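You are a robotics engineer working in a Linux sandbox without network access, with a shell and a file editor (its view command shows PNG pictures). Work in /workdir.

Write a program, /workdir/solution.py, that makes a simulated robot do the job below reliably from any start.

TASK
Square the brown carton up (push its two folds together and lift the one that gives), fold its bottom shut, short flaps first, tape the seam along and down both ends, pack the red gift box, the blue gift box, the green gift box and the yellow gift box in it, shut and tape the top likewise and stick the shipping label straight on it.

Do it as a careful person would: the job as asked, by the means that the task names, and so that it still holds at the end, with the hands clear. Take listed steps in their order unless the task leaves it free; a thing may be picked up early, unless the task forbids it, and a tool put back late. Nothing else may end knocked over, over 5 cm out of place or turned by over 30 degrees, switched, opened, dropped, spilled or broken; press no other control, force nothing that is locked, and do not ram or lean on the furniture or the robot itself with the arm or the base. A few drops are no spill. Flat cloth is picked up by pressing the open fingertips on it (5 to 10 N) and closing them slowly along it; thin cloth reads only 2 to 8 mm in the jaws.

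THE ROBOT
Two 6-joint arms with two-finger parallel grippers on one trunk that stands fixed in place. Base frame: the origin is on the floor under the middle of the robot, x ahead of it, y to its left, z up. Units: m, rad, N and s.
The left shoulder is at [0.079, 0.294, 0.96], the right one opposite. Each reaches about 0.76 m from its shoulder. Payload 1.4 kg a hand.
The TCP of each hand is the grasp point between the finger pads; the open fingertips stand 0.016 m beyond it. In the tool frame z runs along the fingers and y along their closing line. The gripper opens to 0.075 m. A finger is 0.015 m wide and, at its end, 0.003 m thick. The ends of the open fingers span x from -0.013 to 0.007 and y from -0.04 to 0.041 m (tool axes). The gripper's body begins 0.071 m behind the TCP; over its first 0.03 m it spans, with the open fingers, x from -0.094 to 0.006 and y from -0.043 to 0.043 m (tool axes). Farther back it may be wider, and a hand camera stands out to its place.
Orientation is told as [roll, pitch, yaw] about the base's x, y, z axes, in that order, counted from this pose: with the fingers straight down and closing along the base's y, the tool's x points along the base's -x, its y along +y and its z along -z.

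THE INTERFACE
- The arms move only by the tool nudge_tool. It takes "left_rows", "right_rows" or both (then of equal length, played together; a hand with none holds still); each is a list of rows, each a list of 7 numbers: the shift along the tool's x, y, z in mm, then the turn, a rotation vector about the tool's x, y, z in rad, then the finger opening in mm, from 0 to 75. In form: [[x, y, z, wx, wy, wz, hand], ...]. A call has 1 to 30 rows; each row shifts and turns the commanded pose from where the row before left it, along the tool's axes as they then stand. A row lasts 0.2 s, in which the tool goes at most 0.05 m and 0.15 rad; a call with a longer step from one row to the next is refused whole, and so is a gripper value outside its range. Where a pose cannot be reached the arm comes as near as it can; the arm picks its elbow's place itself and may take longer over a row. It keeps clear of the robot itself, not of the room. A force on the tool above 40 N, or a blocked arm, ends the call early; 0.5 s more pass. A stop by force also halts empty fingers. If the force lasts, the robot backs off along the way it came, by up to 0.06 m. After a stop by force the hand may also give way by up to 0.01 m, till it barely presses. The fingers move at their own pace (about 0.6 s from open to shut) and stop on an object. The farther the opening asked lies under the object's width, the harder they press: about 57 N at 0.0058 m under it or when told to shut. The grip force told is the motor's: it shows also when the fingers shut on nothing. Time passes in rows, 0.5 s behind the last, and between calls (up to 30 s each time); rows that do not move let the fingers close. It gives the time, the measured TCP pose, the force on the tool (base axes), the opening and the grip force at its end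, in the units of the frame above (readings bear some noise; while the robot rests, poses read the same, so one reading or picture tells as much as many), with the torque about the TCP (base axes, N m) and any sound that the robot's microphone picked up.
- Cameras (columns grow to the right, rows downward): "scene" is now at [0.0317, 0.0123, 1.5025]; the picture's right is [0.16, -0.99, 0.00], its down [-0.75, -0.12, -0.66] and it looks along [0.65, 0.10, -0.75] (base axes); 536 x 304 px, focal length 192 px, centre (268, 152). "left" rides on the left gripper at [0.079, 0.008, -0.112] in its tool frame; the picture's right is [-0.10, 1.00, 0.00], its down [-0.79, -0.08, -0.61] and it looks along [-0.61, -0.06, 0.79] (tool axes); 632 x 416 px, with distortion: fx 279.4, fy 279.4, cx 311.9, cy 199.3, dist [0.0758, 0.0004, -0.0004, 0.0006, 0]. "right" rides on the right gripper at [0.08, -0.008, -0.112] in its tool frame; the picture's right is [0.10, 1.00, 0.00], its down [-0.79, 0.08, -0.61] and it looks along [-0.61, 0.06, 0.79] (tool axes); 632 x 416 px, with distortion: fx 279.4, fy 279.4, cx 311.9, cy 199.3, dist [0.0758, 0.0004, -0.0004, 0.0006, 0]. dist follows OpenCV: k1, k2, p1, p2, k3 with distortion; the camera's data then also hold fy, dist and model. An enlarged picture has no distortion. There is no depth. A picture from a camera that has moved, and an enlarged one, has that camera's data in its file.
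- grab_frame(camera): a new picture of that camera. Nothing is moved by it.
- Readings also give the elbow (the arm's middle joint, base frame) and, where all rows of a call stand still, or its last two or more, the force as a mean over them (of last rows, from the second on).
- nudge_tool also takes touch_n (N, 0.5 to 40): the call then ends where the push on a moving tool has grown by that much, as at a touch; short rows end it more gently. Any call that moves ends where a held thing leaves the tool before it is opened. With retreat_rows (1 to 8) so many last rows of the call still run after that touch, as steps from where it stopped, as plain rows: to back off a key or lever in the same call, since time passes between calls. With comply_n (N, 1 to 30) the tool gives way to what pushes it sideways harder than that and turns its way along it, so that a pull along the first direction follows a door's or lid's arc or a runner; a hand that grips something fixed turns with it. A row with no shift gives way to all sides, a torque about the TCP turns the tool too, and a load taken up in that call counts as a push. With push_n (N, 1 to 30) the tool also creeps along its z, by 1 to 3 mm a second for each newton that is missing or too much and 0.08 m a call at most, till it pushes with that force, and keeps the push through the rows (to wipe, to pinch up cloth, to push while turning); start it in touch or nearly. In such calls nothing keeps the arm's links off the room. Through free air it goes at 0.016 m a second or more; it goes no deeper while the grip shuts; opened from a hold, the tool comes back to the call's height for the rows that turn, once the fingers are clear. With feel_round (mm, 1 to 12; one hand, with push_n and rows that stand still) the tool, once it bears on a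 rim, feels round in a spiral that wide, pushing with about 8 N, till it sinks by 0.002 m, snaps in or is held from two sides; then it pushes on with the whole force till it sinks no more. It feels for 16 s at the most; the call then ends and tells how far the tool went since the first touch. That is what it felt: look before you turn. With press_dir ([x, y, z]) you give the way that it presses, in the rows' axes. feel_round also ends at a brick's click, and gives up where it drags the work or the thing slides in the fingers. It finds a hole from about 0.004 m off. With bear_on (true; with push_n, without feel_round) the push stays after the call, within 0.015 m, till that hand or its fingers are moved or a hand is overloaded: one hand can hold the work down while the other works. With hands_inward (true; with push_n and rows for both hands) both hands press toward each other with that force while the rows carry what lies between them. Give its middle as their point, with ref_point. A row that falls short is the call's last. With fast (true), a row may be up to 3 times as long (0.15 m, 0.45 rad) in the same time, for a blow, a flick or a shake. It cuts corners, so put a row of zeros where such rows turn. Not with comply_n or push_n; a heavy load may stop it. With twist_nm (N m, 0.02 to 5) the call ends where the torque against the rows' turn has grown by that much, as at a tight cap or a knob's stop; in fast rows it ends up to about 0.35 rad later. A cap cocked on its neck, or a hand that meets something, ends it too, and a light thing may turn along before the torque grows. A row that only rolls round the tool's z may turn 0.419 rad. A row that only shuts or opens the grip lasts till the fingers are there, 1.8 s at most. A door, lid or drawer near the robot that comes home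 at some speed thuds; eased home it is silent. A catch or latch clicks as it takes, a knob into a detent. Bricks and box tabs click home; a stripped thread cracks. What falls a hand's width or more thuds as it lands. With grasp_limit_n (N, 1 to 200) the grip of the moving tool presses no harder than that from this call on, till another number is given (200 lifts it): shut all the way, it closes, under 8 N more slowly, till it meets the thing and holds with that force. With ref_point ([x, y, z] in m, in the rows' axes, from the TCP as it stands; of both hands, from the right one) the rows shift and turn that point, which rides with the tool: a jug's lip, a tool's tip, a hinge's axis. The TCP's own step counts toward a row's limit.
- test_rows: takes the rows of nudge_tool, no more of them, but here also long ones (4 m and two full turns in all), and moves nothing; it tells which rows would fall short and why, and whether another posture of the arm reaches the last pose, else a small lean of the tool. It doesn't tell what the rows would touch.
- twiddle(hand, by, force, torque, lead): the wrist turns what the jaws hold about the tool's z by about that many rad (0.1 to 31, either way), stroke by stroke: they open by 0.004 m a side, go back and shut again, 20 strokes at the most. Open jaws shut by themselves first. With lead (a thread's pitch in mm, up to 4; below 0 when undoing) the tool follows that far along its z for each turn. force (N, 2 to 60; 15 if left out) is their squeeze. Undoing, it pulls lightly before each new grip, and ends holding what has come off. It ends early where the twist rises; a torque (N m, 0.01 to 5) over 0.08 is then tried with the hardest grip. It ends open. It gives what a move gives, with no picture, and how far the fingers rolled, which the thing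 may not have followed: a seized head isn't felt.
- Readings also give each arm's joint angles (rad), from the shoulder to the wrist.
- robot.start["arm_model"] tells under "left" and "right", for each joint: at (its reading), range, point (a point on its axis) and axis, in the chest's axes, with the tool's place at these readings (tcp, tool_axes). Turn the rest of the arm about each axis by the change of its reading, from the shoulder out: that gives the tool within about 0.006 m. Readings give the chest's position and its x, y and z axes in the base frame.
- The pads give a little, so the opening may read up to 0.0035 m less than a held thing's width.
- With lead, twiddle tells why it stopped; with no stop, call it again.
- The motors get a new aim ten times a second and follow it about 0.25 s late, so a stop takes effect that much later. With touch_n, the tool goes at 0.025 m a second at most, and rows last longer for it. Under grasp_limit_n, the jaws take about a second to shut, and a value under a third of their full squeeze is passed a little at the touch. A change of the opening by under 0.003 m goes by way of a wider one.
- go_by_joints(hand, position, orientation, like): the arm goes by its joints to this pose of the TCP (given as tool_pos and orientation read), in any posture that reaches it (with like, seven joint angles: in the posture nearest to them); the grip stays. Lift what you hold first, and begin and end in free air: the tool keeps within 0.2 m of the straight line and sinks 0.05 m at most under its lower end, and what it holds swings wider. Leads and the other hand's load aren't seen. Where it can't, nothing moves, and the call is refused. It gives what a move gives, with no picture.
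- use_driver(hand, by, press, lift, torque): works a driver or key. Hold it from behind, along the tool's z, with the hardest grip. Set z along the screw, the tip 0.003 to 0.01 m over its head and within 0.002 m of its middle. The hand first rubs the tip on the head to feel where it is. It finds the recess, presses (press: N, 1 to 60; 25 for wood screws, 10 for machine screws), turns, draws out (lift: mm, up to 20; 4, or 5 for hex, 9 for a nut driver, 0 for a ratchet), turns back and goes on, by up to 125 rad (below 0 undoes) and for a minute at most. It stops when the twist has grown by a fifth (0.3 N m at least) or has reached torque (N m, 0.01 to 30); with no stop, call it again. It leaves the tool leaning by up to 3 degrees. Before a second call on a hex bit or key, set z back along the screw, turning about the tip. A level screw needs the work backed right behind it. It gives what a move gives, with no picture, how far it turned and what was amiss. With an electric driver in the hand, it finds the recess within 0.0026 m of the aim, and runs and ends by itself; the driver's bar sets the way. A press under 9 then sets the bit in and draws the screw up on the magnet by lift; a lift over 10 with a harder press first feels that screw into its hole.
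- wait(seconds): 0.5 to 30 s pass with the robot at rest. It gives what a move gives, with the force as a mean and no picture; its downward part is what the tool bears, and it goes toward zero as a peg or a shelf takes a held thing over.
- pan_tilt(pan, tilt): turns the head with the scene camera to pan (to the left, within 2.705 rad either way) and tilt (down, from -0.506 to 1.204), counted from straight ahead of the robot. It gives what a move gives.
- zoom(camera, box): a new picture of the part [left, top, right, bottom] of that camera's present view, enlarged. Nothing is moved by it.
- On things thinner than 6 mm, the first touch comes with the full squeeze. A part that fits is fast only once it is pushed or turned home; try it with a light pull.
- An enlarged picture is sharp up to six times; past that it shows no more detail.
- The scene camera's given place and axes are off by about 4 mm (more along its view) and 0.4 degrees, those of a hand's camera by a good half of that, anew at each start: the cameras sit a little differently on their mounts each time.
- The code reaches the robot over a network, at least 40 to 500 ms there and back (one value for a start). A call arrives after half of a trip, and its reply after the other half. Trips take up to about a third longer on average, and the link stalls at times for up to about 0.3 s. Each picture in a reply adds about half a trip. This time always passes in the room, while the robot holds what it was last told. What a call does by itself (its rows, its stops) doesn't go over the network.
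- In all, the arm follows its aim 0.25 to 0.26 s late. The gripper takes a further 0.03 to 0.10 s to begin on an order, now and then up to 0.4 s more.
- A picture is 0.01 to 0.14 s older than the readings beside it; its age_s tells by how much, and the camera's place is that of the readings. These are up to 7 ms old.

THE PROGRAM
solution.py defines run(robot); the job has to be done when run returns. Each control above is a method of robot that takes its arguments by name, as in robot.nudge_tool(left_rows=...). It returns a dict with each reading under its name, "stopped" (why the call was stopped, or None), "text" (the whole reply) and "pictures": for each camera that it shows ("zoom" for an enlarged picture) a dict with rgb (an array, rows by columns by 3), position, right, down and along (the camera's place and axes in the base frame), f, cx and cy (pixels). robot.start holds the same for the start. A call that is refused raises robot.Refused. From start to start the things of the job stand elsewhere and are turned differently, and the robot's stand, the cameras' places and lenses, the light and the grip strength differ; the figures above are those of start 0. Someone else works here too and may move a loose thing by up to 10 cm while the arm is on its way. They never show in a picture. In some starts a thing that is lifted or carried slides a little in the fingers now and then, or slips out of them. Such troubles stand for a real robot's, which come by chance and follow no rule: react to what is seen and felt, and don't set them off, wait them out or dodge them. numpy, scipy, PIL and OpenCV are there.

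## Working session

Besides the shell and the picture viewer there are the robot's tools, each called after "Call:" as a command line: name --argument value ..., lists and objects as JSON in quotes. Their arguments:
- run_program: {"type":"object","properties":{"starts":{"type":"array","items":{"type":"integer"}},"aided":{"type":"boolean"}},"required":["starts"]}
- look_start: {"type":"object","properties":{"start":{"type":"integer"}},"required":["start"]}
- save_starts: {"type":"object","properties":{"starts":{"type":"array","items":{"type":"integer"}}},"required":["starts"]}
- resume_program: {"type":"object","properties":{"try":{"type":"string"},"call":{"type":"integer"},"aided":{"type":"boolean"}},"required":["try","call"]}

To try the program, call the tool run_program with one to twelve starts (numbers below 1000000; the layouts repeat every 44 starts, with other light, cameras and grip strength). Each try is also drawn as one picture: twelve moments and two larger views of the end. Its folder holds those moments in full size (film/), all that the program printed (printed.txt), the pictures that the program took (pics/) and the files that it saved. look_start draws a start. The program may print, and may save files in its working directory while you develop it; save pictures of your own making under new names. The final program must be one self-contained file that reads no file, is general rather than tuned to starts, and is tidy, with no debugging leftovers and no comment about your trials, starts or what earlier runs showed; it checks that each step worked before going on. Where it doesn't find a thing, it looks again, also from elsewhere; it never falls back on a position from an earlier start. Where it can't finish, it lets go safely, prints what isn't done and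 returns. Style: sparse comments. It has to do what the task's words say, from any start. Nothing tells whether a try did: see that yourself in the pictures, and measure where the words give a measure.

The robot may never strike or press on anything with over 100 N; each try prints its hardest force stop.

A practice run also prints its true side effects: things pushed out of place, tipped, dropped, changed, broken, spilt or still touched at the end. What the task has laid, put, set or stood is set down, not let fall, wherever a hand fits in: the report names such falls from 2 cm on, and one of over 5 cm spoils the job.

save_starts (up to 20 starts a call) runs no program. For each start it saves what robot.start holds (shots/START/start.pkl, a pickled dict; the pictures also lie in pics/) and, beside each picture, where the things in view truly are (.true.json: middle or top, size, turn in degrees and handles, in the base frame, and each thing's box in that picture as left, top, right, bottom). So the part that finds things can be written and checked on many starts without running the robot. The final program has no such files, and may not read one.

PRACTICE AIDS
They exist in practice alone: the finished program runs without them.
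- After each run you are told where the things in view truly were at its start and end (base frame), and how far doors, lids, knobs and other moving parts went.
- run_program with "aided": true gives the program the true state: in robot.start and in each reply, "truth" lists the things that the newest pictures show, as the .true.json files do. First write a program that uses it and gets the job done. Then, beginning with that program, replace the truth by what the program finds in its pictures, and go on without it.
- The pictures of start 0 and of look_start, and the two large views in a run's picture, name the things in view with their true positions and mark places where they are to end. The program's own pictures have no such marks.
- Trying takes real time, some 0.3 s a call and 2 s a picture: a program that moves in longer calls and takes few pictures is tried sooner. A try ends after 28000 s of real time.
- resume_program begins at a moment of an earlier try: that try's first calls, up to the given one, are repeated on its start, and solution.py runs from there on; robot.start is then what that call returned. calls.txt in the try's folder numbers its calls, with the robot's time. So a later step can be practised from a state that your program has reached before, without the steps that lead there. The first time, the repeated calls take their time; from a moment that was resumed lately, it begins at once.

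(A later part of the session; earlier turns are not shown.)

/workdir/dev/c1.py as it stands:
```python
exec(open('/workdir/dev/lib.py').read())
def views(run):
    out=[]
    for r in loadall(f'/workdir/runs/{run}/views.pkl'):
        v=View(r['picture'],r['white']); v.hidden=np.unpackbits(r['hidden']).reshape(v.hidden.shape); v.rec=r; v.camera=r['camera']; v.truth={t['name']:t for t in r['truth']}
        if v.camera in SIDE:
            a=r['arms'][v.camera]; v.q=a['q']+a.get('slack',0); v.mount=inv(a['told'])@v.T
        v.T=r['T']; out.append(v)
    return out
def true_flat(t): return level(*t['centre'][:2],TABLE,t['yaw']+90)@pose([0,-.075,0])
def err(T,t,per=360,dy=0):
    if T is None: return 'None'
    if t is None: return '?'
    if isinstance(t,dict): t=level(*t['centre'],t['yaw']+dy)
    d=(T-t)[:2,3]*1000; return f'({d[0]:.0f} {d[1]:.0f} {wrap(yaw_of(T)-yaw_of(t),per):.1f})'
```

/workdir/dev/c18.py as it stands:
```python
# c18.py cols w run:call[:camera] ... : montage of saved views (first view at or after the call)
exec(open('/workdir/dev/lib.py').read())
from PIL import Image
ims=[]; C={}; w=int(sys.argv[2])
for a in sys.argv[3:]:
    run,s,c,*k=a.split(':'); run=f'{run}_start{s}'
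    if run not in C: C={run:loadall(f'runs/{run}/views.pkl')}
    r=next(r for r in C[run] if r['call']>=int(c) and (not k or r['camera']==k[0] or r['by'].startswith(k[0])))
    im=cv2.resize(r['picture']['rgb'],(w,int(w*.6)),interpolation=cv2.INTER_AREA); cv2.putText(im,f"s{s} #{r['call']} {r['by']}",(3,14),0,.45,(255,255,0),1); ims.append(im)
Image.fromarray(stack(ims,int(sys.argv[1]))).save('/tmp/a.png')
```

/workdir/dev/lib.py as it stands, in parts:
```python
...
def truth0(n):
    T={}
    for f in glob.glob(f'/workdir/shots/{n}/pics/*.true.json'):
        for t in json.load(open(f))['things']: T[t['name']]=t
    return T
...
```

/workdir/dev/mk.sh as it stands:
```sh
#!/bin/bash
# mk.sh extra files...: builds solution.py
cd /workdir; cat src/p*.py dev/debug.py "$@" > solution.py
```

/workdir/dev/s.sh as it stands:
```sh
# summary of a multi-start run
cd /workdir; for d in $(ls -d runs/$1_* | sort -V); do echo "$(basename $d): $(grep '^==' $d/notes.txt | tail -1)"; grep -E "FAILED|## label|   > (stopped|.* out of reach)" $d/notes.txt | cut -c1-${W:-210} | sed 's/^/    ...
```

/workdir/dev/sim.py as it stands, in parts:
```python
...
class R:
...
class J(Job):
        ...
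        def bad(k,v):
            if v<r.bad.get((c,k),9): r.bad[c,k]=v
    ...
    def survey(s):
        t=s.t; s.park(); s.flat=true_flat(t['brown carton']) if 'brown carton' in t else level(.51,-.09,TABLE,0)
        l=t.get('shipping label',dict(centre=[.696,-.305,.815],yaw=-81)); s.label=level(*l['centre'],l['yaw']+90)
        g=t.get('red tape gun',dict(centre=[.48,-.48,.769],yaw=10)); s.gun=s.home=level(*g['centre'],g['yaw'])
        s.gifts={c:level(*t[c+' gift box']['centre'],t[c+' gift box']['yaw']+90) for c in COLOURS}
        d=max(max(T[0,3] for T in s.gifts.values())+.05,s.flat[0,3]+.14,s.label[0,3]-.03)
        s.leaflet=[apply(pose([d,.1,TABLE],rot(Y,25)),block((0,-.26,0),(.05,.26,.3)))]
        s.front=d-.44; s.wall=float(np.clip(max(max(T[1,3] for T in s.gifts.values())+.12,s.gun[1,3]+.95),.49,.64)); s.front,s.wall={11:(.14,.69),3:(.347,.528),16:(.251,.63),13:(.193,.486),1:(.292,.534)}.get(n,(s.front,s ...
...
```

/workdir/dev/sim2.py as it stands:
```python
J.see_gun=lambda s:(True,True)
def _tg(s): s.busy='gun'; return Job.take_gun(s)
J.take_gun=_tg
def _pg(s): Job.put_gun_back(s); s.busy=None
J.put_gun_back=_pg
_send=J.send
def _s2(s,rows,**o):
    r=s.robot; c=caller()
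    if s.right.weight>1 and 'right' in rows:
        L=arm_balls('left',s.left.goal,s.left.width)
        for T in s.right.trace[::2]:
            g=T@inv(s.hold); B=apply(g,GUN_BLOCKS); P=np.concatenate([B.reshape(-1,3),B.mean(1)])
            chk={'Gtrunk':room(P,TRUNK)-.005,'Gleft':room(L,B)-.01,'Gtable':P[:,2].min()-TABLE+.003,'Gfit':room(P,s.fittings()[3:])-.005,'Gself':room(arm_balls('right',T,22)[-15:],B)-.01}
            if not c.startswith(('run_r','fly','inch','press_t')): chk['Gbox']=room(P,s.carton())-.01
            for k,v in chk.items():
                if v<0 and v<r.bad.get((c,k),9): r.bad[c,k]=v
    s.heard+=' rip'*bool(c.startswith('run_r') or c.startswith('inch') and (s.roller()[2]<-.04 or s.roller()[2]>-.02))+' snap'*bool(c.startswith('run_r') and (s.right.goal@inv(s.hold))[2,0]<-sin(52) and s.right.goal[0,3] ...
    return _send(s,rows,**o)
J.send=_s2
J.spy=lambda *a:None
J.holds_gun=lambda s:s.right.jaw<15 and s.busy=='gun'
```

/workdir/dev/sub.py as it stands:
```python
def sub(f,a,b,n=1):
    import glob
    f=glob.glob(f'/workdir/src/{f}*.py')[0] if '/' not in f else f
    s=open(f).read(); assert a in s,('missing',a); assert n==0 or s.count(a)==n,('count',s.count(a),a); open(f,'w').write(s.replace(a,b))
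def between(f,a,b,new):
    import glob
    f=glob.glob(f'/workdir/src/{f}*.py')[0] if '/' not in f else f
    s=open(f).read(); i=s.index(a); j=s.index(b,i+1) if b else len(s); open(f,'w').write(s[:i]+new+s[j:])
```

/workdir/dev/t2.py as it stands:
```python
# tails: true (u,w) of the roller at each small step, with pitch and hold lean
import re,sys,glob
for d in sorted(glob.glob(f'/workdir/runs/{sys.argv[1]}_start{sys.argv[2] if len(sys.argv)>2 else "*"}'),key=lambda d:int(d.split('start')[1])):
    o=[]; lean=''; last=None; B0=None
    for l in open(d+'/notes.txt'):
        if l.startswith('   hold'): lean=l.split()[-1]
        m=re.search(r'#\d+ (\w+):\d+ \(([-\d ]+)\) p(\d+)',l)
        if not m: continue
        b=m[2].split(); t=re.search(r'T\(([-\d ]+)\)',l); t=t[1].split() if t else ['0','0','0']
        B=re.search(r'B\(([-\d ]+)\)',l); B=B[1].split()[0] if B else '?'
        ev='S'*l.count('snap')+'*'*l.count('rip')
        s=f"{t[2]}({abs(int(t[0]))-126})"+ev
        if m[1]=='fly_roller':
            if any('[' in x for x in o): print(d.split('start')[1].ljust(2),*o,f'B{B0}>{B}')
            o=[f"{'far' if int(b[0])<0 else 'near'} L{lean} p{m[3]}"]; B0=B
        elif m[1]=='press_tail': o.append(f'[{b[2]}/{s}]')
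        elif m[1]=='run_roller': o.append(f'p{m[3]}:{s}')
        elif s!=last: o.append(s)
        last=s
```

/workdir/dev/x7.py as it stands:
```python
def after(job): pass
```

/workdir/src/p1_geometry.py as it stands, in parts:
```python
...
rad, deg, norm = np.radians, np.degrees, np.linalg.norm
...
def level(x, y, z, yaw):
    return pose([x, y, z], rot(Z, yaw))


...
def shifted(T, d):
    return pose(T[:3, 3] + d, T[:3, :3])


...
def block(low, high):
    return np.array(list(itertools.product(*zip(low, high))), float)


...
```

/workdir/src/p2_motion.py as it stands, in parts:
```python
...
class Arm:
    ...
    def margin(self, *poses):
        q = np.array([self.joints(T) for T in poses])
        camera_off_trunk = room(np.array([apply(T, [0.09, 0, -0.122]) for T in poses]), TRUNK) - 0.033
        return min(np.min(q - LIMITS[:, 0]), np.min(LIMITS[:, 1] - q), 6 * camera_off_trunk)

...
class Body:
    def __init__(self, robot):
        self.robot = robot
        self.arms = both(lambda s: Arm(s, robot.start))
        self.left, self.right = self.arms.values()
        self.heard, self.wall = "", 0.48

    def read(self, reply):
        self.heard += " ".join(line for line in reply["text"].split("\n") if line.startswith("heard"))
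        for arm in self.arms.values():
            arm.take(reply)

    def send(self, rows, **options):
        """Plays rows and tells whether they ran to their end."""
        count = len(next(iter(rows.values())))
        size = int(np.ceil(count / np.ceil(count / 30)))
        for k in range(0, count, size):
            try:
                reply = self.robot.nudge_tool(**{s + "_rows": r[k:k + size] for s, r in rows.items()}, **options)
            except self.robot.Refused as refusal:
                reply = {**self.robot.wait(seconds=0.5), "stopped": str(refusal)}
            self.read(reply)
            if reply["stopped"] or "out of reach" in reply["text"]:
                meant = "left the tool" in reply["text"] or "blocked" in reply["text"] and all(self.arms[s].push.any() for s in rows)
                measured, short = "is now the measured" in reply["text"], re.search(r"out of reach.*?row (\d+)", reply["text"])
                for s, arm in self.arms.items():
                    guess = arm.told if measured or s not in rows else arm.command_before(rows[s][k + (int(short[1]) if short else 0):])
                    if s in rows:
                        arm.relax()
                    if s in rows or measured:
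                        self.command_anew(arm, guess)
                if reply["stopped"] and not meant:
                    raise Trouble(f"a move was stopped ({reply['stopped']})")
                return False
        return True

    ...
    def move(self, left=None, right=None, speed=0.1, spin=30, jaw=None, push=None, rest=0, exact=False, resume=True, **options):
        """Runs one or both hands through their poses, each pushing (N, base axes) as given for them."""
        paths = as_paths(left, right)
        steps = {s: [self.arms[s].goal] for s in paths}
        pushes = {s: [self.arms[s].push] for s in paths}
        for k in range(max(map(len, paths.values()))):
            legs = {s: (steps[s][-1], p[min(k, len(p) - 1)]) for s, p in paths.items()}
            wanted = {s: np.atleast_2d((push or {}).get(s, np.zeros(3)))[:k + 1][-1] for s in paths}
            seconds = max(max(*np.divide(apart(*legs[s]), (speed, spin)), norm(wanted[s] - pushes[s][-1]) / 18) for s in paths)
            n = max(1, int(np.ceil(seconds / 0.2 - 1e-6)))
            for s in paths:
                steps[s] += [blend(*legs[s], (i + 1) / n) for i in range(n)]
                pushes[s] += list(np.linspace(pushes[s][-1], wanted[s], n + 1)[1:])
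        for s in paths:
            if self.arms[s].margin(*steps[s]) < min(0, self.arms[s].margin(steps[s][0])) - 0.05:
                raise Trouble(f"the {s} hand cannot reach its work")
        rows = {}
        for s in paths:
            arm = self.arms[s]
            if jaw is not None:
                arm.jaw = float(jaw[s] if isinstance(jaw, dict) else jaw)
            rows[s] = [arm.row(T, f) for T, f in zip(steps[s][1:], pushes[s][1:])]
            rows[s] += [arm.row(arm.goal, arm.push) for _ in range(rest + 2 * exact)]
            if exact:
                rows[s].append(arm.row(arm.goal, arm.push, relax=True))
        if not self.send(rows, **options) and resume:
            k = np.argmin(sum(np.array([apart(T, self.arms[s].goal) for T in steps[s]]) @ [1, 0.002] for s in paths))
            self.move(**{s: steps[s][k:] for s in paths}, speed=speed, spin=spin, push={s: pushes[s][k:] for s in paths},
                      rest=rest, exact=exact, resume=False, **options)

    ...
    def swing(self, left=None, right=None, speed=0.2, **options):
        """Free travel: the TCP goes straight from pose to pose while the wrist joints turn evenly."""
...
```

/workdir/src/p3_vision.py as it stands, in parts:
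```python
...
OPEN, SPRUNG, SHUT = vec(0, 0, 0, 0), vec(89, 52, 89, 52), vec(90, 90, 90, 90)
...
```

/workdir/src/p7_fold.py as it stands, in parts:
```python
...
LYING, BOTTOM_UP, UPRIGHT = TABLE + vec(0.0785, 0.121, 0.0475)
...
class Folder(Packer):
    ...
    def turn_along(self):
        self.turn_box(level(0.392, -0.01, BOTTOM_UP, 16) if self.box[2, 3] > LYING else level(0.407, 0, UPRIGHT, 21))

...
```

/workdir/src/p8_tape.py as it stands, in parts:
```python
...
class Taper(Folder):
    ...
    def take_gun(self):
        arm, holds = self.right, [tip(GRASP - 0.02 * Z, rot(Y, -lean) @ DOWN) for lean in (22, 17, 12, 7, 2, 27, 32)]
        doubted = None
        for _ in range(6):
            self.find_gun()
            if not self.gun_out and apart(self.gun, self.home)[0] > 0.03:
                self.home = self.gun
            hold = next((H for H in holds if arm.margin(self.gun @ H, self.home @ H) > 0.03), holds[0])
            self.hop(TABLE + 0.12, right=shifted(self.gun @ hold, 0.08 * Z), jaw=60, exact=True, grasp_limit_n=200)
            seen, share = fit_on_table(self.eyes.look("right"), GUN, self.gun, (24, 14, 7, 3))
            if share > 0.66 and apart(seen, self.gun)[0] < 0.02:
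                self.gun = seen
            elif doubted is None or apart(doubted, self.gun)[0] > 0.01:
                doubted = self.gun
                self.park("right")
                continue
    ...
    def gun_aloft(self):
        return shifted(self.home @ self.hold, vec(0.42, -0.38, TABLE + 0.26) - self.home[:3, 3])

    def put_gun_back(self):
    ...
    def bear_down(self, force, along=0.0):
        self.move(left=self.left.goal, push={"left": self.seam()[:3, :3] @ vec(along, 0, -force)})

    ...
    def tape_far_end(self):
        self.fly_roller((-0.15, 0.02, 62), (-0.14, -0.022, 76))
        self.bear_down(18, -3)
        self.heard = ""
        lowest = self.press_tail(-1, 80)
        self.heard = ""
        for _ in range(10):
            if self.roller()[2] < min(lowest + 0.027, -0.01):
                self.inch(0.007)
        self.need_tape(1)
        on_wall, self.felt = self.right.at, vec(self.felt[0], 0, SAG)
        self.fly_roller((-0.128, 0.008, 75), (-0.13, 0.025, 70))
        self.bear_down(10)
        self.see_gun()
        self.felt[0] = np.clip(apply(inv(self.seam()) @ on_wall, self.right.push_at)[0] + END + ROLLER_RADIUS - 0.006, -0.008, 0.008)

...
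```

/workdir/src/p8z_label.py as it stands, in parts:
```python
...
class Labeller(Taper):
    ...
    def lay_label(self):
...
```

View /tmp/a.png

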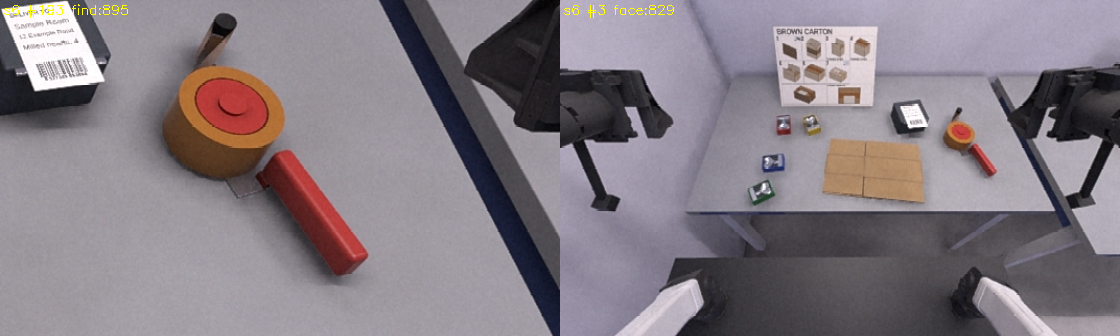

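```bash
cd /workdir; cat > /tmp/e.py <<'EOF'
exec(open('/workdir/dev/sub.py').read())
sub('p8_','for lean in (22, 17, 12, 7, 2, 27, 32)]','for lean in (22, 27, 17, 32, 12, 7, 38, 2, 45, 52)]')
sub('p8_','hold = next((H for H in holds if arm.margin(self.gun @ H, self.home @ H) > 0.03), holds[0])',
 'hold = max(holds, key=lambda H: min(0.04, arm.margin(*(shifted(T @ H, up * Z) for T in (self.gun, self.home) for up in (0, 0.115)))))')
sub('p8_','self.bear_down(18, -3)','self.bear_down(14, -3)')
sub('p7','level(0.392, -0.01, BOTTOM_UP, 16)','level(0.382, -0.01, BOTTOM_UP, 17)')
sub('p2','''                meant = "left the tool" in reply["text"] or "blocked" in reply["text"] and all(self.arms[s].push.any() for s in rows)
''','''                self.strained = "blocked" in reply["text"] and all(self.arms[s].push.any() for s in rows)
''')
sub('p2','if reply["stopped"] and not meant:','if reply["stopped"] and not self.strained and "left the tool" not in reply["text"]:')
sub('p2','self.heard, self.wall = "", 0.48','self.heard, self.wall, self.strained = "", 0.48, False')
sub('p2','''speed=speed, spin=spin, push={s: pushes[s][k:] for s in paths},
                      rest=rest, exact=exact, resume=False, **options)''','''speed=speed, spin=spin, rest=rest, exact=exact, resume=False,
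                      push={s: np.multiply(pushes[s][k:], 0.75 if self.strained else 1) for s in paths}, **options)''')
EOF
python3 /tmp/e.py; cat dev/sim.sh; cat dev/g2.py | head -40; sed -n '1,200p' dev/sim.py 2>/dev/null | head -70
```

```text
cd /workdir; export OMP_NUM_THREADS=1; echo "$@" | xargs -n $(( ($#+1)/2 )) -P2 python3 dev/sim.py 2>&1 | sort -n -s | cut -c1-${W:-330}
import sys; A=sys.argv[1:]; sys.argv=sys.argv[:1]
exec(open('/workdir/dev/sim.py').read())
def st(j): return ' '.join(f"{c[0]}({T[0,3]:.2f},{T[1,3]:.2f},{wrap(yaw_of(T),180):.0f}){'' if j.ready(c,T) else '!'}" for c,T in j.gifts.items())
def make(seed):
    global n
    n=seed%20; g=np.random.default_rng(seed)
    r=R(n); r.log=''; j=J(r); j.t=truth0(n); j.survey(); j.gifts={}
    P=grid((-.04,.04),(-.028,.028),count=5)
    for c in COLOURS:
        while 1:
            T=level(g.uniform(j.front+.05,min(j.front+.39,.71)),g.uniform(-.06,j.wall-.11),.756,g.uniform(-90,90))
            if room(apply(T,P),j.carton()+j.fittings())>.008 and all(apart(T,G)[0]>.1 for G in j.gifts.values()) and room(apply(T,P),j.things())>.015: break
        j.gifts[c]=T
    return j
if __name__=='__main__' and A:
  for seed in (range(int(A[0]),int(A[1])) if A[0]!='l' else map(int,A[1:])):
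    j=make(seed); s0=st(j); e=''
    try:
        j.clear_gifts(); s1=st(j)
        if '!' in s1:
            j.flat=j.place; j.clear_gifts(); print(seed,f'f{j.front:.2f} w{j.wall:.2f} p{j.place[1,3]:.2f}',s0,'->',s1,j.robot.log,'LATER OK' if '!' not in st(j) else '',flush=True)
    except Trouble as x: print(seed,x,[f"{f.name}:{f.lineno}" for f in traceback.extract_tb(x.__traceback__)[1:-1]],s0)
# kinematic dry run with belief = truth: reach, clearances
exec(open('/workdir/dev/c1.py').read())
import inspect,time,traceback
def caller():
    f=inspect.currentframe().f_back
    while f.f_code.co_name in ('send','move','swing','settle','grip','nudge_tool','hop','rub','carry','<lambda>','_s2'): f=f.f_back
    return f'{f.f_code.co_name}:{f.f_lineno}'
note=lambda *a:None
class R:
    def __init__(s,n):
        s.start=pickle.load(open(f'/workdir/shots/{n}/start.pkl','rb')); s.s=dict(s.start,stopped=None,text=''); s.t=0; s.bad={}; s.n=0
class J(Job):
    def send(s,rows,**o):
        r=s.robot; r.t+=.2*len(next(iter(rows.values())))+.8; r.n+=1; c=caller()
        def bad(k,v):
            if v<r.bad.get((c,k),9): r.bad[c,k]=v
        for i in range(0,max(len(a.trace) for a in s.arms.values()),2):
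            T={h:(a.trace[min(i,len(a.trace)-1)] if a.trace else a.goal) for h,a in s.arms.items()}
            S={h:arm_balls(h,T[h],s.arms[h].width) for h in SIDE}
            if (g:=gap(S['left'],S['right']))<.012: bad('arms',g)
            for h in rows:
                if (m:=s.arms[h].margin(T[h]))<.02: bad(h[0]+'margin',m)
                if (m:=getattr(s,'wall',.5)-max(S[h][:,1]+S[h][:,3]))<0: bad('wall',m)
                if (m:=min(S[h][:,2]-S[h][:,3])-TABLE)<-.004 and not c.startswith(("raise","lift","overb")): bad("table",m)
                if s.label is not None:
                    for nm,b in list(zip(('gun','gun','gun','feeder','leaflet'),s.fittings()))+[(k,apply(G,GIFT_BLOCK)) for k,G in s.gifts.items() if k!=s.busy]:
                        if (m:=room(S[h],[b]))<.003 and nm!=s.busy: bad(h[0]+nm,m)
                    if s.box is not None and c.split(':')[0] in ('park','pick','pack_one','take_gun','put_gun_back','take_label') and (m:=room(S[h],s.carton()))<.004: bad(h[0]+'box',m)
        for a in s.arms.values():
            a.trace=[]; a.told=a.command=a.goal; a.q=a.joints(a.goal); a.width=max(a.jaw,(55 if a.side=='left' and s.busy in COLOURS else 22 if s.busy=='gun' and a.side=='right' else 0))
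        return True
    busy=None
    def holds_gift(s): return s.left.jaw==0
    def pick(s,c,f): s.busy=c; s.robot.log+=c[0]; return Job.pick(s,c,f)
    def pull(s,c):
        s.busy=c; ok=Job.pull(s,c); s.robot.log+=c[0].upper()*ok; return ok
    def bring_flat(s): s.busy=None; Job.bring_flat(s)
    def find(s,name,finder,colour,z,size,last=None): return last
    def find_box(s,hands_free=True): s.seen_flaps=s.upper; return True
    def survey(s):
        t=s.t; s.park(); s.flat=true_flat(t['brown carton']) if 'brown carton' in t else level(.51,-.09,TABLE,0)
        l=t.get('shipping label',dict(centre=[.696,-.305,.815],yaw=-81)); s.label=level(*l['centre'],l['yaw']+90)
        g=t.get('red tape gun',dict(centre=[.48,-.48,.769],yaw=10)); s.gun=s.home=level(*g['centre'],g['yaw'])
        s.gifts={c:level(*t[c+' gift box']['centre'],t[c+' gift box']['yaw']+90) for c in COLOURS}
        d=max(max(T[0,3] for T in s.gifts.values())+.05,s.flat[0,3]+.14,s.label[0,3]-.03)
        s.leaflet=[apply(pose([d,.1,TABLE],rot(Y,25)),block((0,-.26,0),(.05,.26,.3)))]
        s.front=d-.44; s.wall=float(np.clip(max(max(T[1,3] for T in s.gifts.values())+.12,s.gun[1,3]+.95),.49,.64)); s.front,s.wall={11:(.14,.69),3:(.347,.528),16:(.251,.63),13:(.193,.486),1:(.292,.534)}.get(n,(s.front,s.wall)); s.eyes.look=lambda *a:None; s.choose_place()
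J.confirm_box=lambda s:None
gift_in=lambda *a,**k:None
fit_on_table=lambda v,m,T,r:(T,1)
held_label_in=lambda v,T:T
label_in=lambda v,z=0:j.label_place()
Eyes.zoom=lambda *a:None
_row=Arm.row
def row(s,T,p,relax=False): s.trace=s.trace+[T]; return _row(s,T,p,relax)
Arm.row=row; Arm.trace=[]
if os.path.exists('/workdir/dev/sim2.py'): exec(open('/workdir/dev/sim2.py').read())
skip=os.environ.get('SKIP','').split()
for n in map(int,sys.argv[1:]):
    r=R(n); r.log=''; j=J(r); j.t=truth0(n); t0=time.time(); e=''
    for name,(_,step) in zip('survey clear square roll short turn long tape back over across r b g y short2 turn2 long2 tape2 back2 label press'.split(),j.steps()):
        if name=='clear' and name in skip: j.gifts={c:level(x,y,.756,a) for c,(x,y,a) in zip(COLOURS,((.5,.43,0),(.5,.31,0),(.385,.43,0),(.385,.31,0)))}; continue
        try: step()
        except Trouble as x: e=f'{name}: {x} {[f"{f.name}:{f.lineno}" for f in traceback.extract_tb(x.__traceback__)[1:-1]]}'; break
        if name==os.environ.get("STOP"): r.log+=" "+str([c for c in j.gifts if not j.ready(c,j.gifts[c])]); break
        if name=='clear': r.log+=' '+str([c for c in j.gifts if not j.ready(c,j.gifts[c])])
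    print(n,j.place[:2,3],r.log,f'{r.t:.0f}s {r.n}c cpu{time.time()-t0:.0f}',e,' '.join(f'{c}/{k}{v*1000:.0f}' for (c,k),v in r.bad.items()),flush=True)
```

```bash
cd /workdir; sed -n '1,60p' src/p8z_label.py; cat dev/sim2.py; cat > dev/g3.py <<'EOF'
# gun and label anywhere: reach
import sys; A=sys.argv[1:]; sys.argv=sys.argv[:1]
exec(open('/workdir/dev/sim.py').read())
def fresh():
    global n,j
    n=0; r=R(n); r.log=''; j=J(r); j.t=truth0(n); j.survey(); j.leaflet=[block((2,0,0),(2.1,.1,.1))]; j.gifts={}; j.box=level(.4,0,UPRIGHT,21); j.upper=j.lower=SHUT; r.bad={}; return j
if A[0]=='gun':
  for y in (-.22,-.35,-.5,-.62):
    o=[]
    for x in (.28,.33,.5,.6,.66,.72):
        w=[]
        for yaw in (-20,10,40):
            j=fresh(); j.label=level(2,2,.8,0); j.gun=j.home=level(x,y,.769,yaw)
            try: j.take_gun(); L=deg(np.arctan2(j.hold[0,2],-j.hold[2,2])); j.swing(right=j.gun_aloft()); j.put_gun_back(); w.append(f'{L:.0f}'+''.join({k[1][:4] for k,v in j.robot.bad.items() if v<-.01}))
            except Trouble as e: w.append('X'+traceback.extract_tb(e.__traceback__)[2].name[:3])
        o.append(f'x{x}: '+' '.join(w))
    print(y,*o,sep=' | ',flush=True)
else:
  for y in (-.12,-.25,-.4,-.52):
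    o=[]
    for x in (.42,.55,.68,.74,.79):
        w=[]
        for yaw in (-30,0,30):
            j=fresh(); j.label=level(x,y,.815,yaw); j.gun=j.home=level(2,2,.769,0)
            try: j.lay_label(); w.append('ok'+''.join({k[1][:4] for k,v in j.robot.bad.items() if v<-.01}))
            except Trouble as e: w.append('X'+traceback.extract_tb(e.__traceback__)[2].name[:3])
        o.append(f'x{x}: '+' '.join(w))
    print(y,*o,sep=' | ',flush=True)
EOF
export OMP_NUM_THREADS=1; python3 dev/g3.py gun > /tmp/b1.txt 2>&1 & python3 dev/g3.py label > /tmp/b2.txt 2>&1; wait; cat /tmp/b1.txt /tmp/b2.txt
```

```text
# ---------------------------------------------------------------- the label

def pinch(T, tilt, back=0.0, up=0.0):
    return T @ tip(PINCH + [-back, 0, up], rot(Y, tilt) @ axes(X, -Y))


class Labeller(Taper):
    def room_at_label(self, tilt, blocks):
        return min(room(arm_balls("right", pinch(self.label, tilt, back, 0.008), 40), blocks) for back in (0, 0.04))

    def push_aside(self, distance):
        pusher = lambda y, up=0.0: self.box @ tip([0, y - HALF[1] - 0.008, up], rot(X, 30) @ DOWN)
        self.hop(TABLE + 0.15, right=[pusher(-0.02, 0.07), pusher(-0.02)], jaw=0)
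        self.move(right=pusher(distance), speed=0.03, push={"right": 3 * self.box[:3, 1]})
        self.move(right=pusher(distance - 0.02, 0.02), speed=0.05)
        self.box = self.box @ pose(distance * Y)
        self.park()
        self.find_box()

    def take_label(self):
        def ease(tilt):
            margin = self.right.margin(pinch(T, tilt), pinch(T, tilt, 0.04))
            return min(self.room_at_label(tilt, [*self.carton(), *apply(self.gun, GUN_BLOCKS)]) - 0.012, margin / 10 - 0.01, 0)

        self.find_label()
        for _ in range(2):
            if (free := self.room_at_label(18, self.carton())) < 0.008:
                self.push_aside(0.03 - free)
        T = self.label
        tilt = max((18, 22, 14, 26, 30), key=ease)
        self.hop(TABLE + 0.21, right=pinch(T, tilt, 0.04, 0.01), jaw=40, exact=True, grasp_limit_n=200)
        self.move(right=pinch(T, tilt, 0, 0.005), speed=0.03, exact=True)
        self.settle("right", tolerance=0.004)
        self.grip("right", 0)
        self.move(right=[pinch(T, tilt, 0.03, 0.02), pinch(T, tilt + 2, 0.05, 0.09)], speed=0.03)

    def label_place(self):
        return self.box @ pose([0, -0.027, HINGE[1] + BOARD / 2])

    def dab(self, x, y, up=0.0):
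        return self.label_place() @ resting([x, y, up], rot(X, -35) @ axes(-Z, Y))

    def bring_label(self):
        """Brings the label over the carton. Gives the place to aim at, which makes up for how it sits in the fingers."""
        for _ in range(4):
            if not self.label_out:
                self.park()
                self.find_box()
                self.take_label()
                self.label_out = True
            self.hop(TABLE + 0.2, right=pinch(self.label_place(), 22, -0.015, 0.085), speed=0.12, exact=True)
            self.confirm_box()
            meant = level(*self.right.end, yaw_of(self.box)) @ pose(-PINCH)
            seen = held_label_in(self.eyes.zoom(meant[:3, 3] - 0.03 * Z, 0.09), meant)
            if seen is not None:
                return self.label_place() @ inv(seen) @ meant
            self.label_out = False
        raise Trouble("the label does not come off its feeder")
J.see_gun=lambda s:(True,True)
def _tg(s): s.busy='gun'; return Job.take_gun(s)
J.take_gun=_tg
def _pg(s): Job.put_gun_back(s); s.busy=None
J.put_gun_back=_pg
_send=J.send
def _s2(s,rows,**o):
    r=s.robot; c=caller()
    if s.right.weight>1 and 'right' in rows:
        L=arm_balls('left',s.left.goal,s.left.width)
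        for T in s.right.trace[::2]:
            g=T@inv(s.hold); B=apply(g,GUN_BLOCKS); P=np.concatenate([B.reshape(-1,3),B.mean(1)])
            chk={'Gtrunk':room(P,TRUNK)-.005,'Gleft':room(L,B)-.01,'Gtable':P[:,2].min()-TABLE+.003,'Gfit':room(P,s.fittings()[3:])-.005,'Gself':room(arm_balls('right',T,22)[-15:],B)-.01}
            if not c.startswith(('run_r','fly','inch','press_t')): chk['Gbox']=room(P,s.carton())-.01
            for k,v in chk.items():
                if v<0 and v<r.bad.get((c,k),9): r.bad[c,k]=v
    s.heard+=' rip'*bool(c.startswith('run_r') or c.startswith('inch') and (s.roller()[2]<-.04 or s.roller()[2]>-.02))+' snap'*bool(c.startswith('run_r') and (s.right.goal@inv(s.hold))[2,0]<-sin(52) and s.right.goal[0,3]<.3)
    return _send(s,rows,**o)
J.send=_s2
J.spy=lambda *a:None
J.holds_gun=lambda s:s.right.jaw<15 and s.busy=='gun'
-0.22 | x0.28: Xtak Xtak 2 | x0.33: 2 2 22 | x0.5: 22 22 22 | x0.6: 22 22 22 | x0.66: 27 27 32 | x0.72: 38 38 52
-0.35 | x0.28: Xtak Xtak 22 | x0.33: 2 2 22 | x0.5: 22 22 22 | x0.6: 22 22 22 | x0.66: 22 27 38 | x0.72: 38 38 Xtak
-0.5 | x0.28: 22 22 22 | x0.33: 22 22 22 | x0.5: 22 22 22 | x0.6: 22 22 52 | x0.66: 32 38 Xtak | x0.72: 45 52 Xtak
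-0.62 | x0.28: 22 22 22 | x0.33: 22 22 22 | x0.5: 22 22 Xtak | x0.6: 32 45 Xtak | x0.66: 45 Xtak Xtak | x0.72: 52 Xtak Xtak
-0.12 | x0.42: okrfeerbox okrfee okrmar | x0.55: okrfee okrfee ok | x0.68: ok ok ok | x0.74: Xbri ok ok | x0.79: Xbri ok ok
-0.25 | x0.42: ok Xbri Xbri | x0.55: ok ok ok | x0.68: ok ok ok | x0.74: ok ok ok | x0.79: ok ok ok
-0.4 | x0.42: ok Xbri Xbri | x0.55: ok ok Xbri | x0.68: ok ok ok | x0.74: ok ok ok | x0.79: ok ok ok
-0.52 | x0.42: ok Xbri Xbri | x0.55: ok ok Xbri | x0.68: ok ok Xbri | x0.74: ok ok Xbri | x0.79: ok ok Xbri
```

```bash
cd /workdir; bash dev/mk.sh dev/x7.py; W=400 bash dev/sim.sh 19 12; rm -f /tmp/a.png; python3 dev/c18.py 2 640 053:19:3:sv 053:6:3:sv
```

```text
12 [ 0.42 -0.07] yg []rbgy 1039s 387c cpu10  park:31/wall-96 take_label:34/rfeeder-8 take_label:37/rfeeder2
19 [ 0.42 -0.07]  []rbg 541s 200c cpu6 g: the left hand cannot reach its work ['<lambda>:17', 'pack:175', 'pick:34', 'pick:58', 'hop:214', 'swing:206'] 
```

Call:
run_program --starts '[6,12,14,19]' --aided true

```text
start 6: the program ran to its end; ended at 1542 s after 651 calls; force stops 0; side effects: none; picture: runs/054_start6/film.png
truly, at the start (base frame, m): brown carton middle [0.51, -0.059, 0.742], turned -96.0 degrees; red gift box middle [0.704, 0.236, 0.756], turned 98.0 degrees; brown carton inside top [0.471, -0.055, 0.818], turned -96.0 degrees; blue gift box middle [0.517, 0.252, 0.756], turned 7.0 degrees; green gift box middle [0.398, 0.277, 0.756], turned -151.0 degrees; yellow gift box middle [0.704, 0.117, 0.756], turned -66.0 degrees; brown carton back bottom flap middle [0.41, -0.199, 0.751], turned to 0.0 degrees (shut 90.0, open 0.0); brown carton front bottom flap middle [0.427, -0.05, 0.742], turned to 0.0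 degrees (shut 90.0, open 0.0); brown carton left bottom flap middle [0.434, -0.015, 0.748], turned to 0.0 degrees (shut 90.0, open 0.0); brown carton back wall middle [0.493, -0.208, 0.751], turned to 178.0 degrees (shut 90.0, open 0.0); brown carton left wall middle [0.514, -0.024, 0.748], turned to 2.0 degrees (shut 90.0, open 0.0); brown carton back top flap middle [0.577, -0.217, 0.751], turned to 0.0 degrees (shut 90.0, open 0.0); brown carton front top flap middle [0.593, -0.068, 0.742], turned to 0.0 degrees (shut 90.0, open 0.0); brown carton left top flap middle [0.593, -0.033, 0.748], turned to 0.0 degrees (shut 90.0, open 0.0)
truly, at the end (base frame, m): brown carton middle [0.377, 0.069, 0.787], turned 21.0 degrees; yellow gift box middle [0.415, 0.034, 0.762], turned -66.0 degrees; shipping label middle [0.418, -0.026, 0.835], turned -69.0 degrees
truly, parts that move: brown carton back bottom flap turns from 90 (shut) to 0 (open) degrees: 0 at the start, 0 to 90.4 on the way, 90 at the end; brown carton front bottom flap turns from 90 (shut) to 0 (open) degrees: 0 at the start, -1.5 to 90.3 on the way, 90 at the end; brown carton left bottom flap turns from 90 (shut) to 0 (open) degrees: 0 at the start, 0 to 133 on the way, 89.7 at the end; brown carton back wall turns from 90 (shut) to 0 (open) degrees: 178 at the start, 45 to 178 on the way, 91.2 at the end; brown carton left wall turns from 90 (shut) to 0 (open) degrees: 2 at the start, 2 to 135 on the way, 88.8 at the end; brown carton back top flap turns from 90 (shut) to 0 (open) degrees: 0 at the start, -1.4 to 90.3 on the way, 90.3 at the end; brown carton front top flap turns from 90 (shut) to 0 (open) degrees: 0 at the start, -2.4 to 90.3 on the way, 90.2 at the end; brown carton left top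 flap turns from 90 (shut) to 0 (open) degrees: 0 at the start, -2.3 to 123.3 on the way, 89.9 at the end
Could not tape the bottom: the right hand cannot reach its work.
Could not tape the top: the right hand cannot reach its work.

start 12: the program ran to its end; ended at 821 s after 402 calls; force stops 0; side effects: none; picture: runs/054_start12/film.png
truly, at the start (base frame, m): brown carton middle [0.395, 0.011, 0.742], turned -54.0 degrees; red gift box middle [0.597, 0.286, 0.756], turned -5.0 degrees; brown carton inside top [0.363, -0.012, 0.818], turned -54.0 degrees; blue gift box middle [0.408, 0.386, 0.756], turned 61.0 degrees; green gift box middle [0.578, 0.137, 0.756], turned -175.0 degrees; yellow gift box middle [0.453, 0.242, 0.756], turned 13.0 degrees; shipping label middle [0.705, -0.258, 0.815], turned -104.0 degrees; brown carton front bottom flap middle [0.327, -0.038, 0.742], turned to 0.0 degrees (shut 90.0, open 0.0); brown carton left bottom flap middle [0.31, -0.007, 0.748], turned to 0.0 degrees (shut 90.0, open 0.0); brown carton back bottom flap middle [0.415, -0.159, 0.751], turned to 0.0 degrees (shut 90.0, open 0.0); brown carton left wall middle [0.375, 0.04, 0.748], turned to 2.0 degrees (shut 90.0, open 0.0); brown carton back wall middle [0.483, -0.11, 0.751], turned to 178.0 degrees (shut 90.0, open 0.0); brown carton left top flap middle [0.439, 0.087, 0.748], turned to 0.0 degrees (shut 90.0, open 0.0); brown carton front top flap middle [0.463, 0.061, 0.742], turned to 0.0 degrees (shut 90.0, open 0.0); brown carton back top flap middle [0.551, -0.061, 0.751], turned to 0.0 degrees (shut 90.0, open 0.0)
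truly, at the end (base frame, m): brown carton middle [0.363, 0.068, 0.861], turned -173.0 degrees; red gift box middle [0.291, 0.501, 0.756], turned -89.0 degrees; brown carton inside top [0.373, -0.008, 0.901], turned -173.0 degrees; blue gift box middle [0.408, 0.379, 0.756], turned 61.0 degrees; green gift box middle [0.296, 0.388, 0.756], turned 89.0 degrees; yellow gift box middle [0.531, 0.501, 0.756], turned 0.0 degrees; shipping label middle [0.705, -0.258, 0.815], turned -104.0 degrees; brown carton back bottom flap middle [0.382, -0.046, 0.907], turned to 90.2 degrees (shut 90.0, open 0.0); brown carton front bottom flap middle [0.368, 0.03, 0.907], turned to 90.3 degrees (shut 90.0, open 0.0); brown carton right bottom flap middle [0.302, -0.017, 0.903], turned to 90.0 degrees (shut 90.0, open 0.0)
truly, parts that move: brown carton front bottom flap turns from 90 (shut) to 0 (open) degrees: 0 at the start, -0.5 to 90.3 on the way, 90.3 at the end; brown carton left bottom flap turns from 90 (shut) to 0 (open) degrees: 0 at the start, 0 to 135.7 on the way, 90 at the end; brown carton back bottom flap turns from 90 (shut) to 0 (open) degrees: 0 at the start, 0 to 90.3 on the way, 90.2 at the end; brown carton left wall turns from 90 (shut) to 0 (open) degrees: 2 at the start, 2 to 135 on the way, 91.3 at the end; brown carton back wall turns from 90 (shut) to 0 (open) degrees: 178 at the start, 45 to 178 on the way, 88.7 at the end; brown carton left top flap turns from 90 (shut) to 0 (open) degrees: 0 at the start, 0 to 0 on the way, 0 at the end; brown carton front top flap turns from 90 (shut) to 0 (open) degrees: 0 at the start, -2 to 3.1 on the way, -0.8 at the end; brown carton back top flap turns from 90 (shut) to 0 (open) degrees: 0 at the start, -1.2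 to 2.3 on the way, 1.9 at the end
Could not tape the bottom: the right hand cannot reach its work.
Could not tape the bottom: the right hand cannot reach its work.
Could not tape the bottom: the right hand cannot reach its work.
GAVE UP at 7

start 14: the program ran to its end; ended at 1928 s after 823 calls; force stops 0; side effects: none; picture: runs/054_start14/film.png
truly, at the start (base frame, m): brown carton middle [0.358, -0.017, 0.742], turned -113.0 degrees; red gift box middle [0.251, 0.195, 0.756], turned -155.0 degrees; brown carton inside top [0.322, -0.001, 0.818], turned -113.0 degrees; blue gift box middle [0.261, 0.391, 0.756], turned 46.0 degrees; green gift box middle [0.402, 0.288, 0.756], turned 61.0 degrees; yellow gift box middle [0.535, 0.324, 0.756], turned 74.0 degrees; shipping label middle [0.671, -0.269, 0.815], turned -92.0 degrees; brown carton front bottom flap middle [0.281, 0.017, 0.742], turned to 0.0 degrees (shut 90.0, open 0.0); brown carton back bottom flap middle [0.222, -0.121, 0.751], turned to 0.0 degrees (shut 90.0, open 0.0); brown carton left bottom flap middle [0.299, 0.047, 0.748], turned to 0.0 degrees (shut 90.0, open 0.0); brown carton back wall middle [0.299, -0.154, 0.751], turned to 178.0 degrees (shut 90.0, open 0.0); brown carton left wall middle [0.372, 0.016, 0.748], turned to 2.0 degrees (shut 90.0, open 0.0); brown carton front top flap middle [0.435, -0.05, 0.742], turned to 0.0 degrees (shut 90.0, open 0.0); brown carton back top flap middle [0.375, -0.187, 0.751], turned to 0.0 degrees (shut 90.0, open 0.0); brown carton left top flap middle [0.446, -0.016, 0.748], turned to 0.0 degrees (shut 90.0, open 0.0)
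truly, at the end (base frame, m): brown carton middle [0.384, 0.076, 0.787], turned 18.0 degrees; yellow gift box middle [0.422, 0.043, 0.762], turned -71.0 degrees; shipping label middle [0.419, -0.021, 0.835], turned -72.0 degrees; red tape gun middle [0.469, -0.458, 0.769], turned 1.0 degrees
truly, parts that move: brown carton front bottom flap turns from 90 (shut) to 0 (open) degrees: 0 at the start, -1 to 90.3 on the way, 90 at the end; brown carton back bottom flap turns from 90 (shut) to 0 (open) degrees: 0 at the start, 0 to 90.3 on the way, 90 at the end; brown carton left bottom flap turns from 90 (shut) to 0 (open) degrees: 0 at the start, 0 to 136.6 on the way, 89.7 at the end; brown carton back wall turns from 90 (shut) to 0 (open) degrees: 178 at the start, 45 to 178 on the way, 90.7 at the end; brown carton left wall turns from 90 (shut) to 0 (open) degrees: 2 at the start, 2 to 135 on the way, 89.3 at the end; brown carton front top flap turns from 90 (shut) to 0 (open) degrees: 0 at the start, -2.7 to 90.3 on the way, 90.2 at the end; brown carton back top flap turns from 90 (shut) to 0 (open) degrees: 0 at the start, -1.4 to 90.3 on the way, 90.3 at the end; brown carton left top flap turns from 90 (shut) to 0 (open) degrees: 0 at the start, -1.7 to 117.5 on the way, 90 at the end
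Could not tape the bottom: the right hand cannot reach its work.
Could not tape the bottom: the right hand cannot reach its work.
Could not tape the top: the tape has parted early.
Could not tape the top: the right hand cannot reach its work.

start 19: the program ran to its end; ended at 665 s after 346 calls; force stops 0; side effects: none; picture: runs/054_start19/film.png
truly, at the start (base frame, m): brown carton middle [0.452, 0.032, 0.742], turned -59.0 degrees; red gift box middle [0.376, 0.362, 0.756], turned 80.0 degrees; brown carton inside top [0.418, 0.012, 0.818], turned -59.0 degrees; blue gift box middle [0.423, 0.517, 0.756], turned -86.0 degrees; green gift box middle [0.584, 0.3, 0.756], turned 147.0 degrees; yellow gift box middle [0.56, 0.471, 0.756], turned -171.0 degrees; shipping label middle [0.696, -0.289, 0.815], turned -84.0 degrees; brown carton left bottom flap middle [0.365, 0.021, 0.748], turned to 0.0 degrees (shut 90.0, open 0.0); brown carton front bottom flap middle [0.379, -0.011, 0.742], turned to 0.0 degrees (shut 90.0, open 0.0); brown carton left wall middle [0.434, 0.062, 0.748], turned to 2.0 degrees (shut 90.0, open 0.0); brown carton back bottom flap middle [0.456, -0.14, 0.751], turned to 0.0 degrees (shut 90.0, open 0.0); brown carton left top flap middle [0.502, 0.103, 0.748], turned to 0.0 degrees (shut 90.0, open 0.0); brown carton front top flap middle [0.524, 0.074, 0.742], turned to 0.0 degrees (shut 90.0, open 0.0); brown carton back wall middle [0.528, -0.097, 0.751], turned to 178.0 degrees (shut 90.0, open 0.0); brown carton back top flap middle [0.6, -0.055, 0.751], turned to 0.0 degrees (shut 90.0, open 0.0)
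truly, at the end (base frame, m): brown carton middle [0.306, 0.053, 0.788], turned 86.0 degrees; red gift box middle [0.422, -0.014, 0.763], turned -10.0 degrees; brown carton inside top [0.383, 0.048, 0.748], turned 86.0 degrees; blue gift box middle [0.349, -0.011, 0.764], turned 178.0 degrees; green gift box middle [0.584, 0.3, 0.756], turned 147.0 degrees; yellow gift box middle [0.56, 0.471, 0.756], turned -171.0 degrees; shipping label middle [0.696, -0.289, 0.815], turned -84.0 degrees; brown carton right top flap middle [0.391, 0.162, 0.868], turned to -0.4 degrees (shut 90.0, open 0.0); brown carton front top flap middle [0.306, 0.053, 0.872], turned to -1.4 degrees (shut 90.0, open 0.0); brown carton right wall middle [0.391, 0.162, 0.788], turned to 88.0 degrees (shut 90.0, open 0.0); brown carton back top flap middle [0.461, 0.048, 0.871], turned to -0.6 degrees (shut 90.0, open 0.0); brown carton left top flap middle [0.376, -0.062, 0.868], turned to -1.5 degrees (shut 90.0, open 0.0)
truly, parts that move: brown carton left bottom flap turns from 90 (shut) to 0 (open) degrees: 0 at the start, 0 to 133.7 on the way, 89.8 at the end; brown carton front bottom flap turns from 90 (shut) to 0 (open) degrees: 0 at the start, -0.4 to 90.3 on the way, 90.1 at the end; brown carton left wall turns from 90 (shut) to 0 (open) degrees: 2 at the start, 2 to 135 on the way, 88 at the end; brown carton back bottom flap turns from 90 (shut) to 0 (open) degrees: 0 at the start, 0 to 90.3 on the way, 89.8 at the end; brown carton left top flap turns from 90 (shut) to 0 (open) degrees: 0 at the start, -2 to 0 on the way, -1.5 at the end; brown carton front top flap turns from 90 (shut) to 0 (open) degrees: 0 at the start, -2.6 to 2.2 on the way, -1.4 at the end; brown carton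 back wall turns from 90 (shut) to 0 (open) degrees: 178 at the start, 45 to 178 on the way, 92 at the end; brown carton back top flap turns from 90 (shut) to 0 (open) degrees: 0 at the start, -0.6 to 2.2 on the way, -0.6 at the end
Could not pack the green gift box: the left hand cannot reach its work.
Could not pack the green gift box: the left hand cannot reach its work.
Could not pack the green gift box: the left hand cannot reach its work.
GAVE UP at 13
```

```bash
cd /workdir; bash dev/s.sh 054 | sed 's/Trouble//; s/FAILED //' | cut -c1-170; python3 dev/t2.py 054 | cut -c1-200
```

```text
054_start6: == end @651 1542s
        > right hand out of reach, approached as far as the arm can: row 9 (row 9: the arm would meet the other arm; short by 0.007 m and 0.017 rad)
        > right hand out of reach, approached as far as the arm can: row 5 (row 5: the arm would meet the other arm; short by 0.008 m and 0.0 rad)
     tape the bottom ('the right hand cannot reach its work') tape_seam:1637 take_gun:1464 move:377
        > stopped in row 2 (left hand): the arm was blocked (hand on something outside); the commanded pose is now the measured one
     tape the top ('the right hand cannot reach its work') tape_seam:1637 take_gun:1464 move:377
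        > stopped in row 2 (left hand): the arm was blocked (hand on something outside); the commanded pose is now the measured one
054_start12: == 7 tape the bottom @209 439s
     tape the bottom ('the right hand cannot reach its work') tape_seam:1642 tape_far_end:1595 inch:1567 move:377
     tape the bottom ('the right hand cannot reach its work') tape_seam:1642 tape_far_end:1595 inch:1567 move:377
     tape the bottom ('the right hand cannot reach its work') tape_seam:1644 tape_near_end:1621 fly_roller:1557 move:377
054_start14: == end @823 1928s
     tape the bottom ('the right hand cannot reach its work') tape_seam:1642 tape_far_end:1595 inch:1567 move:377
     tape the bottom ('the right hand cannot reach its work') tape_seam:1642 tape_far_end:1595 inch:1567 move:377
     tape the top ('the tape has parted early') tape_seam:1642 tape_far_end:1596 need_tape:1553
     tape the top ('the right hand cannot reach its work') tape_seam:1642 tape_far_end:1595 inch:1567 move:377
054_start19: == 13 pack the green gift box @328 650s
     pack the green gift box ('the left hand cannot reach its work') <lambda>:1756 pack:1144 pick:1027 hop:430 swing:422 move:377
     pack the green gift box ('the left hand cannot reach its work') <lambda>:1756 pack:1144 pick:1027 hop:430 swing:422 move:377
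     pack the green gift box ('the left hand cannot reach its work') <lambda>:1756 pack:1144 pick:1027 hop:430 swing:422 move:377
6  far L24 p77 [-25/-31(0)*] -30(-2) -36(0) -38(-2) -43(-2)* -43(-2) -40(-1) -31(0)* -21(-2) -15(-1)* B388>387
6  near L26 p39 [-23/-29(2)*] -31(2) -30(2) -31(1) -34(1) -38(2) -41(1)* p42:-41(1) p46:-40(2)S B388>389
6  far L27 p73 [-26/-33(1)*] -34(-2) -36(-1) -38(0) -39(-2) -41(0)* -38(0)* -32(-2) -27(0) -24(0) -16(0)* B406>406
6  near L27 p41 [-21/-29(2)*] -29(1) -31(2) -34(0) -37(0) -38(2) -40(1)* p44:-39(1)* p46:-37(0) p50:-37(3)S B406>406
12 far L20 p73 [-17/-16(-2)*] -27(-3)* -27(-3) -27(-1) -30(-1) -33(-3) -36(-3) -39(-3) -41(-1)* -39(-1)* -35(-1) -29(-1) -24(-2) B389>389
12 far L21 p77 [-28/-33(-1)*] -33(0) -33(-2) -35(-2) -36(-2) -42(-1)* -39(-1) -32(-2)* -27(-2) -19(-2) B381>381
12 far L22 p77 [-24/-20(-2)*] -22(-1) -23(-1) -31(-1) -33(-1) -35(-1) -37(-1) -39(-1)* -39(-1) -30(-1)* -21(-1) -19(0)* -11(0) B373>373
14 far L22 p77 [-27/-29(-2)*] -29(-2) -31(0) -34(-1) -39(-2) -41(-2)* -36(-1)* -29(-1) -21(0) -15(-2)* B387>387
14 far L22 p75 [-19/-19(-2)*] -22(-1)* -22(-1) -34(-3) -40(0)* -35(0)* -29(-3) -22(-2) B388>388
14 far L20 p76 [-24/-24(-1)*] -26(-1) -29(-1) -32(-1) -34(-1) -37(-1) -39(-1) -42(-1)* -37(-2)* -31(-2) -25(-1) -19(0) -14(-1)* B389>389
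14 near L21 p40 [-18/-24(1)*] -25(2) -26(0) -29(0) -32(0) -35(0) -39(0) -41(0)* p42:-41(0) p45:-39(1)* p50:-38(2)S B390>390
14 far L21 p74 [-26/-24(-2)] -25(-1) -27(0) -28(1) -32(0) -34(1) -38(-1) -52(0)S** -43(-1)S* -36(0)* -33(-1) -29(-1) -27(-1) -19(1)* B408>407
14 far L21 p73 [-22/-22(1)*] -22(1) -21(-1) -25(-1) -27(1) -29(-1) -30(-1) -32(-1) -38(-1) -39(-1)* -39(-1) -36(-1)* -23(0) -30(0) -28(-1) B408>408
14 far L20 p75 [-27/-28(0)*] -30(-2) -30(-1) -30(0) -32(0) -33(-1) -35(-1) -37(-1) -45(0)* -36(-1)* -36(-1) -33(0) -23(-1) -23(0) -20(0) -17(0)* B409>408
14 near L21 p43 [-15/-17(1)*] -24(2)* -27(1) -29(0) -32(1) -34(-1) -39(1) -41(1)* p45:-44(1) p48:-44(3)S B409>409
19 far L21 p74 [-24/-24(-4)*] -23(-4) -26(-3) -29(0) -31(-2) -35(-3) -38(-2) -45(0)* -39(-3)* -34(-1) -27(-1) -19(-3)* -12(-1) B390>390
19 near L20 p40 [-18/-19(0)*] -21(2) -21(1)* -21(1) -23(0) -26(1) -29(1) -32(1) -35(1) -38(1) -40(1) -42(0)* p42:-39(3)* p45:-37(1) p50:-36(3)S B392>393
```

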